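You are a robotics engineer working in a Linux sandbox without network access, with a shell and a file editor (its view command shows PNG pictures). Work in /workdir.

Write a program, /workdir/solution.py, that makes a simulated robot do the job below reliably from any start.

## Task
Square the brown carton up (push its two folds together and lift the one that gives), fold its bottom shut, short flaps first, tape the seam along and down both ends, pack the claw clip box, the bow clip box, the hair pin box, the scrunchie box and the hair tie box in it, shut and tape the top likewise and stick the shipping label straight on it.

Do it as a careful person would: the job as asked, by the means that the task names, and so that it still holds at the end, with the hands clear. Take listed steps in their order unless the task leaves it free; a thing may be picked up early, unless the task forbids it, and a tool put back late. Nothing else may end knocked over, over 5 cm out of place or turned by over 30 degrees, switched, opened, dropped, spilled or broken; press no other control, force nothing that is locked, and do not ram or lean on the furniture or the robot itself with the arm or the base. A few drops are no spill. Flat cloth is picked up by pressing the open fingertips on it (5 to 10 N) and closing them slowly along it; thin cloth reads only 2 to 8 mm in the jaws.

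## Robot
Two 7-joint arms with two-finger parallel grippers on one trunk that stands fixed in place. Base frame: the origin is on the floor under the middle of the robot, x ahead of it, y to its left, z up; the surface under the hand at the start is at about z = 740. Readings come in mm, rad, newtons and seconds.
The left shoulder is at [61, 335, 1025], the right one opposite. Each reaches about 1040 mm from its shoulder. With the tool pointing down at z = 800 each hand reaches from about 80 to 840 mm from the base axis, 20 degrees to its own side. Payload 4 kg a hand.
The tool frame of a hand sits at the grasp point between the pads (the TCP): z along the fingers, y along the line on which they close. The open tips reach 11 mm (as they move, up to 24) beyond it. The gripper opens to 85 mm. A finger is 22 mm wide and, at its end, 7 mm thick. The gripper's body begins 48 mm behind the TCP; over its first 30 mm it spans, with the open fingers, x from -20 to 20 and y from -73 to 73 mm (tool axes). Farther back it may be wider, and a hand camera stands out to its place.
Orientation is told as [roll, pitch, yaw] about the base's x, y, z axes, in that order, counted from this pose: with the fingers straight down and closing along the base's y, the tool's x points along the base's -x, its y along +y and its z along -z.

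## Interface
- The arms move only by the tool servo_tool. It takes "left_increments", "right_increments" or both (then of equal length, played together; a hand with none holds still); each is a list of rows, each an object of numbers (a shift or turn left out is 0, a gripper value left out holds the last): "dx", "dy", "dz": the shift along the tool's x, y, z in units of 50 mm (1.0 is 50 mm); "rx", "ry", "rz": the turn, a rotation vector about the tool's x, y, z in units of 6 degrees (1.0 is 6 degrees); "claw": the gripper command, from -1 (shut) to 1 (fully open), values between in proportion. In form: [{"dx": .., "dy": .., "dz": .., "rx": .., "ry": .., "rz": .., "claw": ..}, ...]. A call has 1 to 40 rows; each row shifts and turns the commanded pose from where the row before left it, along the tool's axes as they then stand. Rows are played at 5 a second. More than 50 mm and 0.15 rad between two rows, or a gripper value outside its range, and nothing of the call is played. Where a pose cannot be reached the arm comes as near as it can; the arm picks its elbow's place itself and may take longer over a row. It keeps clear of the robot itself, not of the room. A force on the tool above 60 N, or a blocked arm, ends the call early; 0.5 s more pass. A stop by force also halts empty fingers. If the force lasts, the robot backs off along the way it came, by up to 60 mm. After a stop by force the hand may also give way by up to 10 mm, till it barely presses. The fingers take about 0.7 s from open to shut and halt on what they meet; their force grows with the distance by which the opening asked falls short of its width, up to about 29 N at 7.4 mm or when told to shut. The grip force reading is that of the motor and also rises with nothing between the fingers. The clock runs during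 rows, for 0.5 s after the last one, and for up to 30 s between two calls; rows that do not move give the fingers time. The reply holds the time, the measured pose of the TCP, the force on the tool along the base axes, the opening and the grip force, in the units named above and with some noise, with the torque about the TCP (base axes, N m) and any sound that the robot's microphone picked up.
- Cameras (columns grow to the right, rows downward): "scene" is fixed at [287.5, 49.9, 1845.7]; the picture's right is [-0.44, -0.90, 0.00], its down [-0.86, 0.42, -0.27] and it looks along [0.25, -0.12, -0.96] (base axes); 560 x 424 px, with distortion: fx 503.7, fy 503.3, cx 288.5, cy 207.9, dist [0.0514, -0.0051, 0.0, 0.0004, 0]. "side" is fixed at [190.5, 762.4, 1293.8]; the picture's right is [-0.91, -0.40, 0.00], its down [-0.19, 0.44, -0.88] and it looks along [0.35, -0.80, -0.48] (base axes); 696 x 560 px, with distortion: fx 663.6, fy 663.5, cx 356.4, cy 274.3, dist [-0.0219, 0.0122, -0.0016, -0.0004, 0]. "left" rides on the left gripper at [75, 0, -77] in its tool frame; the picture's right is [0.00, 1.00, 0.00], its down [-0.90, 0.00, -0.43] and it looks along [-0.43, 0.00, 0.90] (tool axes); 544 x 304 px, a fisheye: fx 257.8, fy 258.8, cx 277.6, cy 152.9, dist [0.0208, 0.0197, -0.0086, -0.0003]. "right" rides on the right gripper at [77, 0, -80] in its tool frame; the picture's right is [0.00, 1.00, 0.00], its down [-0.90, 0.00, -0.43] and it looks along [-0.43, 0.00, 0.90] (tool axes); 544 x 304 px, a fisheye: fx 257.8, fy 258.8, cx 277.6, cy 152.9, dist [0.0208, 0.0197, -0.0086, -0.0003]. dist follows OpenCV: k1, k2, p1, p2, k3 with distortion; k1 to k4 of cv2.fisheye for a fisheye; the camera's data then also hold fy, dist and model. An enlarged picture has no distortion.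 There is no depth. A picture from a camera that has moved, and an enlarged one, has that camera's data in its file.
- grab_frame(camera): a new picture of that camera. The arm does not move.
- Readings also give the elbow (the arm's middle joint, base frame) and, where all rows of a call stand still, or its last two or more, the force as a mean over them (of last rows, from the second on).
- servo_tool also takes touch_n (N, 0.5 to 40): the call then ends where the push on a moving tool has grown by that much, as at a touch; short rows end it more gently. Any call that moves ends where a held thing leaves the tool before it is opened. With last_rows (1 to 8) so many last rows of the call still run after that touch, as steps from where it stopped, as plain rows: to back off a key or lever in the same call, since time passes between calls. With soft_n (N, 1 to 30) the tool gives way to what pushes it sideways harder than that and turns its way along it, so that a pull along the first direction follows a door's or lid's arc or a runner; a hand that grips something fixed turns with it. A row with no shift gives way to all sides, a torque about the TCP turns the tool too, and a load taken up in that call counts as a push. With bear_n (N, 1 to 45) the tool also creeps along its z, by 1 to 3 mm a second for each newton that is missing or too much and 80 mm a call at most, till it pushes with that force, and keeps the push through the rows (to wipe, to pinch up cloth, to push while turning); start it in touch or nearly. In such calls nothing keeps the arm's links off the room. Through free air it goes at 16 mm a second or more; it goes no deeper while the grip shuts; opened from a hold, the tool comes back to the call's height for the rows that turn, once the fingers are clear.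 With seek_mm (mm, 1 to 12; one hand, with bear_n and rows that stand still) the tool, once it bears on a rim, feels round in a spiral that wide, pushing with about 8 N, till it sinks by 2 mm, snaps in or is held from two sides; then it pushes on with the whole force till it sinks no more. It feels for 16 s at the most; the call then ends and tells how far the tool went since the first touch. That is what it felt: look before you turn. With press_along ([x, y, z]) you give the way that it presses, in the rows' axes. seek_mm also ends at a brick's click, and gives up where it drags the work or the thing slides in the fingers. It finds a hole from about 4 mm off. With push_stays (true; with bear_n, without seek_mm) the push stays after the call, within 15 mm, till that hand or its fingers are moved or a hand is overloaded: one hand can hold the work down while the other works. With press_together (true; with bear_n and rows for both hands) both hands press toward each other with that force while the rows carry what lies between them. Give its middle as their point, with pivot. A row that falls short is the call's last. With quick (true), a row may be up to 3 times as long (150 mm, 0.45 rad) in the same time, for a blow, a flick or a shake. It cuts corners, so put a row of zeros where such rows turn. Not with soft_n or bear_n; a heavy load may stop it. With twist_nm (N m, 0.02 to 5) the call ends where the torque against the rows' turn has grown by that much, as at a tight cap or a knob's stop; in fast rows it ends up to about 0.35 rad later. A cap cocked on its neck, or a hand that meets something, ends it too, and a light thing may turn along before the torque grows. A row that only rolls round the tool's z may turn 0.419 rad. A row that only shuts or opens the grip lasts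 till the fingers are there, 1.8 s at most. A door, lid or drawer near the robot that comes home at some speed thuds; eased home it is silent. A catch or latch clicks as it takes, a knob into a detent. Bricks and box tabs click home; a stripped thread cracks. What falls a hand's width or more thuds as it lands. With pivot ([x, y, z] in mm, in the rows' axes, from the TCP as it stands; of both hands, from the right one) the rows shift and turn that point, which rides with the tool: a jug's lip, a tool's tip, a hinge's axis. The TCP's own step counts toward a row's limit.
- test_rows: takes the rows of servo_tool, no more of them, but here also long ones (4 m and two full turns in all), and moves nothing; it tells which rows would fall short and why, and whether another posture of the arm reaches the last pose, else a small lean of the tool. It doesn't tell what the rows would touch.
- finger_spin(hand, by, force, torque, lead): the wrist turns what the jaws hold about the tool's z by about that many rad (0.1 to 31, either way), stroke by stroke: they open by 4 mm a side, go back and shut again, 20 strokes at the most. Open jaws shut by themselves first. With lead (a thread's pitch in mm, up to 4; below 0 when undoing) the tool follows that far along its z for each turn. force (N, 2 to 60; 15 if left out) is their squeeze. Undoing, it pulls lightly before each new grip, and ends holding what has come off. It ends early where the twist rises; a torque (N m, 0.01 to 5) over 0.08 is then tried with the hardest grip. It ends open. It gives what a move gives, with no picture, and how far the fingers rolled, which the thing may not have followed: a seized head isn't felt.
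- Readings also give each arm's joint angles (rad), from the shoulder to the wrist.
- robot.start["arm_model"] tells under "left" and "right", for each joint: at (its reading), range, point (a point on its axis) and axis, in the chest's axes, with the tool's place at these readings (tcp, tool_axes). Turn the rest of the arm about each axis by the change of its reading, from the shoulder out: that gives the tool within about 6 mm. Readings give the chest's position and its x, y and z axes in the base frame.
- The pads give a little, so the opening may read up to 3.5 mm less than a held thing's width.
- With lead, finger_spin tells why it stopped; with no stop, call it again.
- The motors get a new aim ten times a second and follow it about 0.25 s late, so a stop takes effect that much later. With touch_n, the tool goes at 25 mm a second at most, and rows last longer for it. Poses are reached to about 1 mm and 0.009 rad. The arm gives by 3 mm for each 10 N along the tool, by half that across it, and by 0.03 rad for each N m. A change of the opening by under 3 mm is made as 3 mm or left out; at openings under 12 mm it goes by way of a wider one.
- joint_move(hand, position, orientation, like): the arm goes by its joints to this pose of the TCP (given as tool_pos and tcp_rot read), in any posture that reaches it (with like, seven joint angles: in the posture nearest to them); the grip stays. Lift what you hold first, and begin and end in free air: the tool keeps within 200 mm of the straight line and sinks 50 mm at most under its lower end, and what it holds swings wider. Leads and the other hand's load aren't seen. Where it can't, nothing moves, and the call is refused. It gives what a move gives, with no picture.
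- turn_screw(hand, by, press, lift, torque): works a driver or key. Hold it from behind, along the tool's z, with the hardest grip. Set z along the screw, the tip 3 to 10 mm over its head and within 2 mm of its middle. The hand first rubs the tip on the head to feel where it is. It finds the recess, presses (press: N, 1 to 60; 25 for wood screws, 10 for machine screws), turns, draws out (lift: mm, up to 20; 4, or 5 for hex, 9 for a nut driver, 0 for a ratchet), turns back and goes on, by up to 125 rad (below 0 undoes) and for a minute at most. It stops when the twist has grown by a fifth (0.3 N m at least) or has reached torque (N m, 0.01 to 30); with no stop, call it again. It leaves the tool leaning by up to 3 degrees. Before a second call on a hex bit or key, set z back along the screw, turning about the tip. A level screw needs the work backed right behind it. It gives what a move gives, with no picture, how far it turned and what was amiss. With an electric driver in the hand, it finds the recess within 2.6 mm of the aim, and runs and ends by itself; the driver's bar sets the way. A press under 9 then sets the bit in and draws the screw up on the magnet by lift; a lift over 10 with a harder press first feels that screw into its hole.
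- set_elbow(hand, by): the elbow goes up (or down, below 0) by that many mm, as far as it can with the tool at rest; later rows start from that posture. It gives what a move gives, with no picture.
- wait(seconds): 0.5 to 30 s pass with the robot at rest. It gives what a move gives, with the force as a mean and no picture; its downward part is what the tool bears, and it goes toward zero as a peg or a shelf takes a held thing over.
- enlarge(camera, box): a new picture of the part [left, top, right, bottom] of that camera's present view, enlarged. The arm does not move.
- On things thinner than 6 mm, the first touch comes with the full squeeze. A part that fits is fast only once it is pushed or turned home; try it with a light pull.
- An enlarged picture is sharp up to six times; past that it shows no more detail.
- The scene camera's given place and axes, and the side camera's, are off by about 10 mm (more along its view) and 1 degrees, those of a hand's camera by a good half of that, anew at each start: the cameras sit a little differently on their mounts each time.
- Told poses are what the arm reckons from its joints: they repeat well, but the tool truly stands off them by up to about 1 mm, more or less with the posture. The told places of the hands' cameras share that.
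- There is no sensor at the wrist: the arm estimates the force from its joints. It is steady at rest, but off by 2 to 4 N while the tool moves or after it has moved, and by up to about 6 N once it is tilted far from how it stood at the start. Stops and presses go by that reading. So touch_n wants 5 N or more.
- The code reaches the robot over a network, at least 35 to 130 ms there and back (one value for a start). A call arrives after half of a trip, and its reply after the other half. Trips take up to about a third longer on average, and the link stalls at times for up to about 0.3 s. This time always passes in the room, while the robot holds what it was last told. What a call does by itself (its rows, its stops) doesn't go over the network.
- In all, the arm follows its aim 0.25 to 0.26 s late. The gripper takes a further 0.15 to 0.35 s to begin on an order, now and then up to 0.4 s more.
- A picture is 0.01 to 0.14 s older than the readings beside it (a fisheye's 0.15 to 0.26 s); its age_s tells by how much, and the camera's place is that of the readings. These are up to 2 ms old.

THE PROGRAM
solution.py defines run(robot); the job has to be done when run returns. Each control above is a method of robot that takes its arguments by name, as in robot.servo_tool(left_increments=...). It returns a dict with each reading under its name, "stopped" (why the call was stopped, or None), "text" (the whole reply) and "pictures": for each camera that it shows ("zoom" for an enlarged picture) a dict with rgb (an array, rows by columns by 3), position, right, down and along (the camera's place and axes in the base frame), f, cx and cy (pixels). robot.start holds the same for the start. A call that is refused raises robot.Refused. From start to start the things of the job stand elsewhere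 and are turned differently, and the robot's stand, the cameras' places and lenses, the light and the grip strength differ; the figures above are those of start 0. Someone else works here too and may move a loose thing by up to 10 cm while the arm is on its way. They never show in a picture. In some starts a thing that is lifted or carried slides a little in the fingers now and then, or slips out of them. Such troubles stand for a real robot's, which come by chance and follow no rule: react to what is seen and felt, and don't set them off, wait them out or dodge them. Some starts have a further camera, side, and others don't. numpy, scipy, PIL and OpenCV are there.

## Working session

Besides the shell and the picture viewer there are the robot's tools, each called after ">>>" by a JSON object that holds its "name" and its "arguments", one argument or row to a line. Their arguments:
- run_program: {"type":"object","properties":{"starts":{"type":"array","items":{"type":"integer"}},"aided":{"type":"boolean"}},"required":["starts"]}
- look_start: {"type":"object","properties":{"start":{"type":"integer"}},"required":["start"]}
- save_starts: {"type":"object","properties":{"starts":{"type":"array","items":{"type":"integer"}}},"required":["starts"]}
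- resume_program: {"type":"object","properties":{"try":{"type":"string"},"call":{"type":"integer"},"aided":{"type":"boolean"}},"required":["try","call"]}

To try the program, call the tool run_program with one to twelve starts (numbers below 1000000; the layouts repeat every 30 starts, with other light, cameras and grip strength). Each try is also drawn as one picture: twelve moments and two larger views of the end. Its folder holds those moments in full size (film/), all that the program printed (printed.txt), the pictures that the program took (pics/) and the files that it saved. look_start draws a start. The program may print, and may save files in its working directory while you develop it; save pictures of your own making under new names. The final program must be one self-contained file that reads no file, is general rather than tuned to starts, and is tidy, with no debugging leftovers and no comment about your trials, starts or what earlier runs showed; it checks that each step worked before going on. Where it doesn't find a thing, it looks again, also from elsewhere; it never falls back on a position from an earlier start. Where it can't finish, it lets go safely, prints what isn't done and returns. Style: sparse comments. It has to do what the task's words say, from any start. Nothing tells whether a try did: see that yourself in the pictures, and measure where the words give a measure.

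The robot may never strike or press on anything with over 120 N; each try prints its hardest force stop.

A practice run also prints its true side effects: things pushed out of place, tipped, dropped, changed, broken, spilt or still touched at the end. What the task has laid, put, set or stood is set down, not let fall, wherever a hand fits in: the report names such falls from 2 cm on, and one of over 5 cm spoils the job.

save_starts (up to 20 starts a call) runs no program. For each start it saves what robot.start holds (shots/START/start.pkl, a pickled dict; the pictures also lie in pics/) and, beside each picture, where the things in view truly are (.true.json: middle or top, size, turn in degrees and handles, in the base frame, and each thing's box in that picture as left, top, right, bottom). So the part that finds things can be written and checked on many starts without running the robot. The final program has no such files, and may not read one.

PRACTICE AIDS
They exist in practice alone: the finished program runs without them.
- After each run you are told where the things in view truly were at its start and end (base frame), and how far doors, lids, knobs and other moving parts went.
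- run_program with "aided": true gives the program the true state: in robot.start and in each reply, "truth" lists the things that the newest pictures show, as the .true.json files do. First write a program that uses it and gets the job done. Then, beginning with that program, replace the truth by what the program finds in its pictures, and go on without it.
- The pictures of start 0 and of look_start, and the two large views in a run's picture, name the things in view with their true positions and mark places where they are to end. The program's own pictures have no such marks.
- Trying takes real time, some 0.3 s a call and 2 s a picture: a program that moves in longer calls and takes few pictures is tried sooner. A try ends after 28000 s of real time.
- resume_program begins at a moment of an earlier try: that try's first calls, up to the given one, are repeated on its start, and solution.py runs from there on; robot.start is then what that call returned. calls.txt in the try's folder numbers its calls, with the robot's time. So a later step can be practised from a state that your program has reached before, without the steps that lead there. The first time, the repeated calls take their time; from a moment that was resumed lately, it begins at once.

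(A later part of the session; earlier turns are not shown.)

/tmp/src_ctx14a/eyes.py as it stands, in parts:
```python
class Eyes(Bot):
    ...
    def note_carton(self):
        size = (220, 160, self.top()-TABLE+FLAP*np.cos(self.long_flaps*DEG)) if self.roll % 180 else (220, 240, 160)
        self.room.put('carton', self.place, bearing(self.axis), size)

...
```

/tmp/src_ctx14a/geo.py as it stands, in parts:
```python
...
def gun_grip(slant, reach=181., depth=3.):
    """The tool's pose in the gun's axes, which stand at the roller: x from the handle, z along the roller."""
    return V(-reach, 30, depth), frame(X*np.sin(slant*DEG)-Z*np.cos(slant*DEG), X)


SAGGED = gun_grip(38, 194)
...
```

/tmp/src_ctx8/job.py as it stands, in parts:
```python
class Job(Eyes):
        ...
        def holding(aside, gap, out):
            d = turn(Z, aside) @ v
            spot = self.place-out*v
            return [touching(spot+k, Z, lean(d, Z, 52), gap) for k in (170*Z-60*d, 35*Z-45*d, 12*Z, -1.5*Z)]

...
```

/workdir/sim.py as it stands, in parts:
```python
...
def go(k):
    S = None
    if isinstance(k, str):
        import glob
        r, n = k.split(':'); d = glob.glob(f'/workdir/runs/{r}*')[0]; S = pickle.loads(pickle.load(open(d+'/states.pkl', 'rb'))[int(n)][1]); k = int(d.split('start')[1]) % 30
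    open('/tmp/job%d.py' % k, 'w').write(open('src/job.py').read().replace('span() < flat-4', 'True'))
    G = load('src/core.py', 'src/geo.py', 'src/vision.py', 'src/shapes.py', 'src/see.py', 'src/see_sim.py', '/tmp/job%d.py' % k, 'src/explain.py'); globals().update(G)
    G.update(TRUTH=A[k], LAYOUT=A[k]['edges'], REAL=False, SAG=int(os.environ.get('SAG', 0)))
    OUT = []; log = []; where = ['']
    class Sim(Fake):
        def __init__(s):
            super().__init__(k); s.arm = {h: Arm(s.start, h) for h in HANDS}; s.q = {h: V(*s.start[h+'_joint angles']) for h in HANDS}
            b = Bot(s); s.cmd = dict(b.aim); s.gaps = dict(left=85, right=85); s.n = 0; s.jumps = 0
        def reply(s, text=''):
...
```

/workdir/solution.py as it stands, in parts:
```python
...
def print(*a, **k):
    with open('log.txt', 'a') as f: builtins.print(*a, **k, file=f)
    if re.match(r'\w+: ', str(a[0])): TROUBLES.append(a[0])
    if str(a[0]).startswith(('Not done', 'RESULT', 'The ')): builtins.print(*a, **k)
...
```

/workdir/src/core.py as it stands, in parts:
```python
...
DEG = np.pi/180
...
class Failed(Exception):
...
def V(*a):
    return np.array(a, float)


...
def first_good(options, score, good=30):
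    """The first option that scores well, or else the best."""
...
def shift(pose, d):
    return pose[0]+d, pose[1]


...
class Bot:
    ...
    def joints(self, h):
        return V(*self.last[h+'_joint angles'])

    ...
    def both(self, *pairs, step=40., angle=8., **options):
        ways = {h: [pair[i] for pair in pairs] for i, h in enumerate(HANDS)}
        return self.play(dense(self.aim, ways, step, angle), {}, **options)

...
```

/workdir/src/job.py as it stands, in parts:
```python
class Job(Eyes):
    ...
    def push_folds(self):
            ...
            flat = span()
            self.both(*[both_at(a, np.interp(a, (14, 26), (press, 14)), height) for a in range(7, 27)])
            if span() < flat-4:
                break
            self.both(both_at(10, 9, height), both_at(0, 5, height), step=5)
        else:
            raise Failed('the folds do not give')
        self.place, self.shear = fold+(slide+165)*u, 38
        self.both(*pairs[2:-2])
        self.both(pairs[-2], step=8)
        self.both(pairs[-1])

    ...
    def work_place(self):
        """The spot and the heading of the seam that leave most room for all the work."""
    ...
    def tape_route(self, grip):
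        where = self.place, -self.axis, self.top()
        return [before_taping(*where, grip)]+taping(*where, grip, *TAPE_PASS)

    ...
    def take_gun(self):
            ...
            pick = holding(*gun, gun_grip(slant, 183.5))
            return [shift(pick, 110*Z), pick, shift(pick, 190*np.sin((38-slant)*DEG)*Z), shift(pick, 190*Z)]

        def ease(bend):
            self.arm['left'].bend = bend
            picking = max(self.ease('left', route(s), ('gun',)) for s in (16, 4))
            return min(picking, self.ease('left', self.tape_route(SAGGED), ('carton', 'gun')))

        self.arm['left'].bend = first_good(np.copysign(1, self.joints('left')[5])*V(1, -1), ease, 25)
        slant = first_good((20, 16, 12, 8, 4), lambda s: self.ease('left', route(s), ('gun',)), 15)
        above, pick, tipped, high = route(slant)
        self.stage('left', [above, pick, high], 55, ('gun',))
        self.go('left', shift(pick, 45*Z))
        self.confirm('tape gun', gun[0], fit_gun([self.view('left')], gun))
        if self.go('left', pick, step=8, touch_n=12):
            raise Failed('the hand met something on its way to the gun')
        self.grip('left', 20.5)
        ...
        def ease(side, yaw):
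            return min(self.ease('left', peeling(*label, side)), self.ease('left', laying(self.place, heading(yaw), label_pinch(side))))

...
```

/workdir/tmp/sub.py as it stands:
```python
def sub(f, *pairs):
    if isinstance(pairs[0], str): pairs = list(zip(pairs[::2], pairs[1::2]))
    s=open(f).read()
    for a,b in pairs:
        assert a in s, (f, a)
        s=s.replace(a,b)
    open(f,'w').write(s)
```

```bash
cd /workdir && sleep 100; tail -6 tmp/sim14a.txt | cut -c1-260; pgrep -f sim.py | wc -l; cat > tmp/e.py <<'EOF'
from sub import sub
sub('src/job.py', '''        self.both(*pairs[2:-2])
        self.both(pairs[-2], step=8)
''', '''        if self.both(*pairs[2:-2], touch_n=40):
            raise Failed('the carton resists')
        self.both(pairs[-2], step=8)
''')
EOF
PYTHONPATH=tmp python3 tmp/e.py; cat > exp/h9.py <<'EOF'
def steps():
    def prep(roll):
        J.spot, J.seam = J.work_place(); J.place, J.axis, J.roll, J.seen_roll, J.shear, J.flaps = J.spot, -J.seam, roll, roll, 89, V(90, 90, 50, 50); J.note_carton()
        gun = J.gun
        def route(slant):
            pick = holding(*gun, gun_grip(slant, 183.5)); return [shift(pick, 110*Z), pick, shift(pick, 190*np.sin((38-slant)*DEG)*Z), shift(pick, 190*Z)]
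        for bend in (1, -1):
            J.arm['left'].bend = bend
            OUT.append('%d/%+d pick %s tape %d |' % (roll, bend, [int(J.ease('left', route(s), ('gun',))) for s in (20, 12, 4)], J.ease('left', J.tape_route(SAGGED), ('carton', 'gun'))))
    return [(0, J.survey), (0, prep, 90), (0, prep, 270)]
J.steps = steps
EOF
HOOK=exp/h9.py python3 sim.py 2 9 14 16 8
```

```text
22 ok calls 549 jumps 105 spot [480. -90.] 52 
23 ok calls 525 jumps 91 spot [ 480. -130.] 60 
24 ok calls 552 jumps 112 spot [490.  20.] 44 
25 ok calls 559 jumps 105 spot [ 480. -160.] 60 hold_seam90:r:7:[10 space/ball0 @2/7]
26 ok calls 554 jumps 113 spot [ 500. -120.] 56 
27 ok calls 570 jumps 110 spot [ 470. -160.] 60 hold_seam90:r:6:[9 space/ball0 @2/7]
3
2 ok 90/+1 pick [20, 50, 81] tape 23 | 90/-1 pick [19, 50, 81] tape 22 | 270/+1 pick [20, 36, 81] tape 23 | 270/-1 pick [19, 50, 81] tape 22 | 
9 ok 90/+1 pick [12, 46, 80] tape 67 | 90/-1 pick [12, 46, 80] tape 67 | 270/+1 pick [12, 46, 80] tape 35 | 270/-1 pick [12, 46, 80] tape 41 | 
14 ok 90/+1 pick [75, 99, 99] tape 53 | 90/-1 pick [75, 99, 98] tape 75 | 270/+1 pick [75, 99, 99] tape 30 | 270/-1 pick [75, 99, 99] tape 53 | 
16 ok 90/+1 pick [50, 84, 99] tape 60 | 90/-1 pick [50, 84, 90] tape 82 | 270/+1 pick [50, 84, 99] tape 13 | 270/-1 pick [50, 84, 99] tape 66 | 
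8 ok 90/+1 pick [29, 63, 98] tape 33 | 90/-1 pick [29, 63, 97] tape 74 | 270/+1 pick [29, 63, 98] tape 8 | 270/-1 pick [29, 63, 97] tape 53 | 
```

```bash
cd /workdir && cat > tmp/e.py <<'EOF'
from sub import sub
sub('src/job.py', '''first_good(np.copysign(1, self.joints('left')[5])*V(1, -1), ease, 25)''', '''max((1, -1), key=ease)''')
EOF
PYTHONPATH=tmp python3 tmp/e.py; sleep 45; tail -2 tmp/sim14a.txt | cut -c1-200; time HOOK=exp/h5.py python3 sim.py | cut -c1-220 | grep -v "[0-9] $"
```

```text
28 ok calls 561 jumps 118 spot [490.   0.] 52 
29 ok calls 556 jumps 119 spot [500. -70.] 48 
11 ok calls 150 jumps 27 spot [520.  10.] 44 hold_seam90:r:1:[13 space/ball2 @1/7]
21 ok calls 163 jumps 44 spot [490. -40.] 56 FLIP:run_tape270:0.3:-0.2 FLIP:run_tape270:-0.5:0.2
27 ok calls 163 jumps 41 spot [ 470. -160.] 60 hold_seam90:r:5:[9 space/ball0 @2/7]
29 ok calls 164 jumps 41 spot [500. -70.] 48 FLIP:run_tape270:0.3:-0.4 FLIP:run_tape270:-0.2:0.7
real	4m6.939s
user	7m57.214s
sys	0m5.433s
```

```bash
cd /workdir && sed -n 200,228p src/geo.py; python3 build.py final && python3 - <<'EOF'
import ast,re
s=open('/workdir/solution.py').read(); t=ast.parse(s)
names=set()
for n in ast.walk(t):
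    if isinstance(n,(ast.FunctionDef,ast.ClassDef)): names.add(n.name)
    if isinstance(n,ast.Name) and isinstance(n.ctx,ast.Store): names.add(n.id)
    if isinstance(n,ast.Attribute) and isinstance(n.ctx,ast.Store): names.add(n.attr)
    if isinstance(n,ast.alias): names.add(n.asname or n.name)
print([n for n in names if len(re.findall(r'\b'+n+r'\b',s))<2])
print(len(s.splitlines()), max(map(len,s.splitlines())), sum(len(l)>130 for l in s.splitlines()))
print([l.strip() for l in s.splitlines() if '#' in l or 'print(' in l])
EOF
```

```text
    pick = holding(middle+up*size[i]/2, frame(up+Z, n), grip)
    leant = holding(spot+leaning @ V(-size[2]/2, 0, size[i]), leaning, grip)
    out = shift(leant, -35*leant[1][:, 2])
    return [shift(pick, -90*pick[1][:, 2]), pick, shift(pick, 90*Z), shift(leant, 90*Z), leant, out, shift(out, 70*Z)]


def label_pinch(side):
    """The tool's pose in the label's axes (x toward its far end, z up), pointing side degrees to the right of x."""
    d = heading(-side)
    return at_tip(V(-33, min(side, 45)*12/45, 0), frame(d, across(d)))


def peeling(middle, axes, side):
    axes = frame(Z, axes[:, 0])
    pinch, along = holding(middle, axes, label_pinch(side)), axes[:, 0]
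    before = shift(pinch, -60*pinch[1][:, 2])
    return [shift(before, 130*Z), before, pinch, shift(pinch, 50*(Z-along)), shift(pinch, 200*Z-70*along)]


def label_place(place, t):
    return at_height(place+37.5*across(t), TOP_UPRIGHT)


def laying(place, t, pinch):
    """The label is held sloping, so that its far end meets the carton first."""
    axes = turn(across(t), 25) @ frame(Z, t)
    low = holding(label_place(place, t)+22*Z-33*t+33*axes[:, 0], axes, pinch)
    out = shift(low, -35*low[1][:, 2])
    return [shift(low, 100*Z), shift(low, 45*Z), low, out, shift(out, 90*Z)]
[]
1918 168 23
['# A stop takes the push out of both arms.', "# Two stacks in the middle, clear of the short flaps' swing: how far aside, at what height, and whether held by its length.", "# Places of the roller: along the seam, above the top, and the gun's tilt.", "# Hue and its tolerance, least and most strength of colour, all told from the grey that goes with the table's wood.", "# How the gun can come to lie: its turn about the handle, the rise of its nose, and the handle's height.", '# The first look round', '# The carton', '# The gun', '# The boxes and the label', "print(f'{step.__name__}: {trouble}')", '# Squaring up', '# Turning', '# Flaps', '# Taping', '# Packing', '# Opening under pressure draws aside what a finger has come down on.', '# Labelling', "print('The label sits askew.')", "print('Not done:', ', '.join(step[0] for step in steps))"]
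```

```bash
cd /workdir && awk 'length>130 {print FILENAME":"FNR": "$0}' src/core.py src/geo.py src/vision.py src/shapes.py src/see.py src/job.py
```

```text
src/core.py:175:         """The margin from the joints' ends, from singular postures, and from a wrist that is straight or bent to the wrong side."""
src/core.py:430:             self.go(h, first_good(self.ladder(h, self.aim[h]), lambda p: self.follow(h, here, self.aim[h], [p], touch)[1][0], 5), **pace)
src/geo.py:104:     return [on_flap(at_height(place, top-6)-n*LONG/2, n, angle, lean(n, Z, np.interp(angle, (20, 90), (92, 72)))) for n in (-t, t)]
src/geo.py:156:     return [shift(pick, -110*pick[1][:, 2]), pick], [pick], [shift(pick, 130*Z), shift(rest, 130*Z), rest, shift(rest, -90*rest[1][:, 2])]
src/vision.py:4: COLOURS = {'grey': (0, 360, -1, .15), 'white': (0, 360, -1, .15), 'wood': (8, 25, .15, .4), 'card': (5, 11, .4, 9), 'tape': (2, 11, .75, 9),
src/vision.py:58:         finger = block((-11, 11), (half, half+13), (-20, tip_reach(self.gap))), np.r_[block((-14, 14), (half, half+25), [-18]), block((-20, 20), (0, half/5+62), [-55])]
src/vision.py:101:     tints = np.concatenate([(v.sample(v.tint.real, spots)+1j*v.sample(v.tint.imag, spots))[v.sample(v.clear, spots) == 1] for v in views])
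src/vision.py:153:             picked.append((v.rays[thinned][band][::skip], seen[thinned][band][::skip], np.full(band.sum(), step*skip**.5)[::skip]))
src/vision.py:164:             costs = V(*[np.r_[misfit(y, rays, seen, width)*weights/(3*width**.5), (y-guess)/spread] for y in [x, *(x+.05*np.eye(len(x)))]])
src/see.py:66:         views = [look(V(x, side*y, 0), ahead*X, 430, up) for x, y, ahead, up in ((470, 240, 0, 90), (480, 280, 0, 0), (640, 140, .4, -20))]
src/see.py:71:         views += [look(carton, tilt, distance, up) for tilt, distance, up in ((0*X, 260, 0), (-.2*side*Y, 310, -80), (.3*X, 420, -125))]
src/see.py:205:         self.note_label(*self.find('label', 'left', lambda views: best_fit(search_label(views), .88), self.label[0], 240, [X, -Y, Y]))
src/job.py:54:         fingers = V(*[(side*(FLAT/2+a), b, z) for side in (1, -1) for a, z in ((23, 5), (30, 30), (38, 55)) for b in (-z/2-9, 0, z/2+9)])
src/job.py:65:             return np.min([room(fingers, shifts, yaws), room(wrist, shifts, yaws)-45, np.max([free.min(1) for free in hands], 0)], 0)
src/job.py:195:         around = V(*[(x, y, TABLE+12) for x in np.linspace(-130, 130, 7) for y in np.linspace(-145, 145, 7) if np.hypot(x, y) < 165])
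src/job.py:196:         margins = [self.room.distance(spots[:, None]+around, ('table', 'carton')).min(1)+20, x-self.room.edge-95, y-self.room.wall-490]
src/job.py:198:         margins += [self.roominess('left', taping(here, X, top, SAGGED, *TAPE_PASS), spots, yaws, ('gun',), gun_balls(SAGGED)) for top in tops]
src/job.py:199:         flaps = [pair for top in tops for a in (-18, 45, 95) for pair in (at_short_flaps(here, X, top, a), at_long_flaps(here, X, top, a, 62))]
src/job.py:202:             margins += [self.roominess(h, [pair[i] for pair in flaps], spots, yaws), self.roominess(h, rolling[::3], spots, 0*yaws)]
src/job.py:282:         self.bend_flaps([[at_long_flaps(*where, start-30, slope, max(0, -.7*start))]+[at_long_flaps(*where, a, slope) for a in range(start-30, 96, 4)]
src/job.py:303:             route = first_good([[shift(s, 80*Z), s, beside_seam(*where)] for s in seams], lambda r: self.ease('right', r, alone=False), 13)
src/job.py:322:         ways = [(off_its_edge if on_edge else off_its_back)(gun, self.gun_home, side, about) for about in (0, 180) for side in (1, -1)]
src/job.py:550:             return min(self.ease('left', peeling(*label, side)), self.ease('left', laying(self.place, heading(yaw), label_pinch(side))))
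```

```bash
cd /workdir && wc -l src/{core,geo,vision,shapes,see,job}.py && awk 'length>130 {print FILENAME":"FNR": "$0}' src/{core,geo,vision,shapes,see,job}.py && cat build.py
```

```text
  500 src/core.py
  228 src/geo.py
  170 src/vision.py
  163 src/shapes.py
  217 src/see.py
  640 src/job.py
 1918 total
src/core.py:175:         """The margin from the joints' ends, from singular postures, and from a wrist that is straight or bent to the wrong side."""
src/core.py:430:             self.go(h, first_good(self.ladder(h, self.aim[h]), lambda p: self.follow(h, here, self.aim[h], [p], touch)[1][0], 5), **pace)
src/geo.py:104:     return [on_flap(at_height(place, top-6)-n*LONG/2, n, angle, lean(n, Z, np.interp(angle, (20, 90), (92, 72)))) for n in (-t, t)]
src/geo.py:156:     return [shift(pick, -110*pick[1][:, 2]), pick], [pick], [shift(pick, 130*Z), shift(rest, 130*Z), rest, shift(rest, -90*rest[1][:, 2])]
src/vision.py:4: COLOURS = {'grey': (0, 360, -1, .15), 'white': (0, 360, -1, .15), 'wood': (8, 25, .15, .4), 'card': (5, 11, .4, 9), 'tape': (2, 11, .75, 9),
src/vision.py:58:         finger = block((-11, 11), (half, half+13), (-20, tip_reach(self.gap))), np.r_[block((-14, 14), (half, half+25), [-18]), block((-20, 20), (0, half/5+62), [-55])]
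src/vision.py:101:     tints = np.concatenate([(v.sample(v.tint.real, spots)+1j*v.sample(v.tint.imag, spots))[v.sample(v.clear, spots) == 1] for v in views])
src/vision.py:153:             picked.append((v.rays[thinned][band][::skip], seen[thinned][band][::skip], np.full(band.sum(), step*skip**.5)[::skip]))
src/vision.py:164:             costs = V(*[np.r_[misfit(y, rays, seen, width)*weights/(3*width**.5), (y-guess)/spread] for y in [x, *(x+.05*np.eye(len(x)))]])
src/see.py:66:         views = [look(V(x, side*y, 0), ahead*X, 430, up) for x, y, ahead, up in ((470, 240, 0, 90), (480, 280, 0, 0), (640, 140, .4, -20))]
src/see.py:71:         views += [look(carton, tilt, distance, up) for tilt, distance, up in ((0*X, 260, 0), (-.2*side*Y, 310, -80), (.3*X, 420, -125))]
src/see.py:205:         self.note_label(*self.find('label', 'left', lambda views: best_fit(search_label(views), .88), self.label[0], 240, [X, -Y, Y]))
src/job.py:54:         fingers = V(*[(side*(FLAT/2+a), b, z) for side in (1, -1) for a, z in ((23, 5), (30, 30), (38, 55)) for b in (-z/2-9, 0, z/2+9)])
src/job.py:65:             return np.min([room(fingers, shifts, yaws), room(wrist, shifts, yaws)-45, np.max([free.min(1) for free in hands], 0)], 0)
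src/job.py:195:         around = V(*[(x, y, TABLE+12) for x in np.linspace(-130, 130, 7) for y in np.linspace(-145, 145, 7) if np.hypot(x, y) < 165])
src/job.py:196:         margins = [self.room.distance(spots[:, None]+around, ('table', 'carton')).min(1)+20, x-self.room.edge-95, y-self.room.wall-490]
src/job.py:198:         margins += [self.roominess('left', taping(here, X, top, SAGGED, *TAPE_PASS), spots, yaws, ('gun',), gun_balls(SAGGED)) for top in tops]
src/job.py:199:         flaps = [pair for top in tops for a in (-18, 45, 95) for pair in (at_short_flaps(here, X, top, a), at_long_flaps(here, X, top, a, 62))]
src/job.py:202:             margins += [self.roominess(h, [pair[i] for pair in flaps], spots, yaws), self.roominess(h, rolling[::3], spots, 0*yaws)]
src/job.py:282:         self.bend_flaps([[at_long_flaps(*where, start-30, slope, max(0, -.7*start))]+[at_long_flaps(*where, a, slope) for a in range(start-30, 96, 4)]
src/job.py:303:             route = first_good([[shift(s, 80*Z), s, beside_seam(*where)] for s in seams], lambda r: self.ease('right', r, alone=False), 13)
src/job.py:322:         ways = [(off_its_edge if on_edge else off_its_back)(gun, self.gun_home, side, about) for about in (0, 180) for side in (1, -1)]
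src/job.py:550:             return min(self.ease('left', peeling(*label, side)), self.ease('left', laying(self.place, heading(yaw), label_pinch(side))))
"""python3 build.py [truth|real|final] [KEY=VALUE ...] [resume=RUN:STEP]"""
import sys, glob, pickle, re, py_compile
mode = sys.argv[1]
files = dict(real='core cam dev geo vision shapes see job dev2', final='core geo vision shapes see job')[mode].split()
s = ''.join(open(f'/workdir/src/{f}.py').read() for f in files)
for a in sys.argv[2:]:
    k, v = a.split('=', 1)
    if k == 'resume':
        r, n, *view = v.split(':'); d = glob.glob(f'/workdir/runs/{r}*')[0]; t, blob = pickle.load(open(d+'/states.pkl', 'rb'))[int(n)]
        if view:
            w = pickle.load(open(d+'/data.pkl', 'rb'))[int(view[0])]; S = pickle.loads(blob); S['job'].update(w['me']); S['truth'] = w['truth']; t, blob = w['t'], pickle.dumps(S)
        s += f'RESUME = {blob!r}\nFIRST = {n}\n'; print(d, 't', t)
        print(''.join([l for l in open(d+'/calls.txt') if any(abs(float(x)-t) < .11 for x in re.findall(r'\d+\.\d+', l)[:1])][-3:]))
    elif k == 'add': s += open(v).read()
    else: s += f'{k} = {v}\n'
open('/workdir/solution.py', 'w').write(s); py_compile.compile('/workdir/solution.py', doraise=True)
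```

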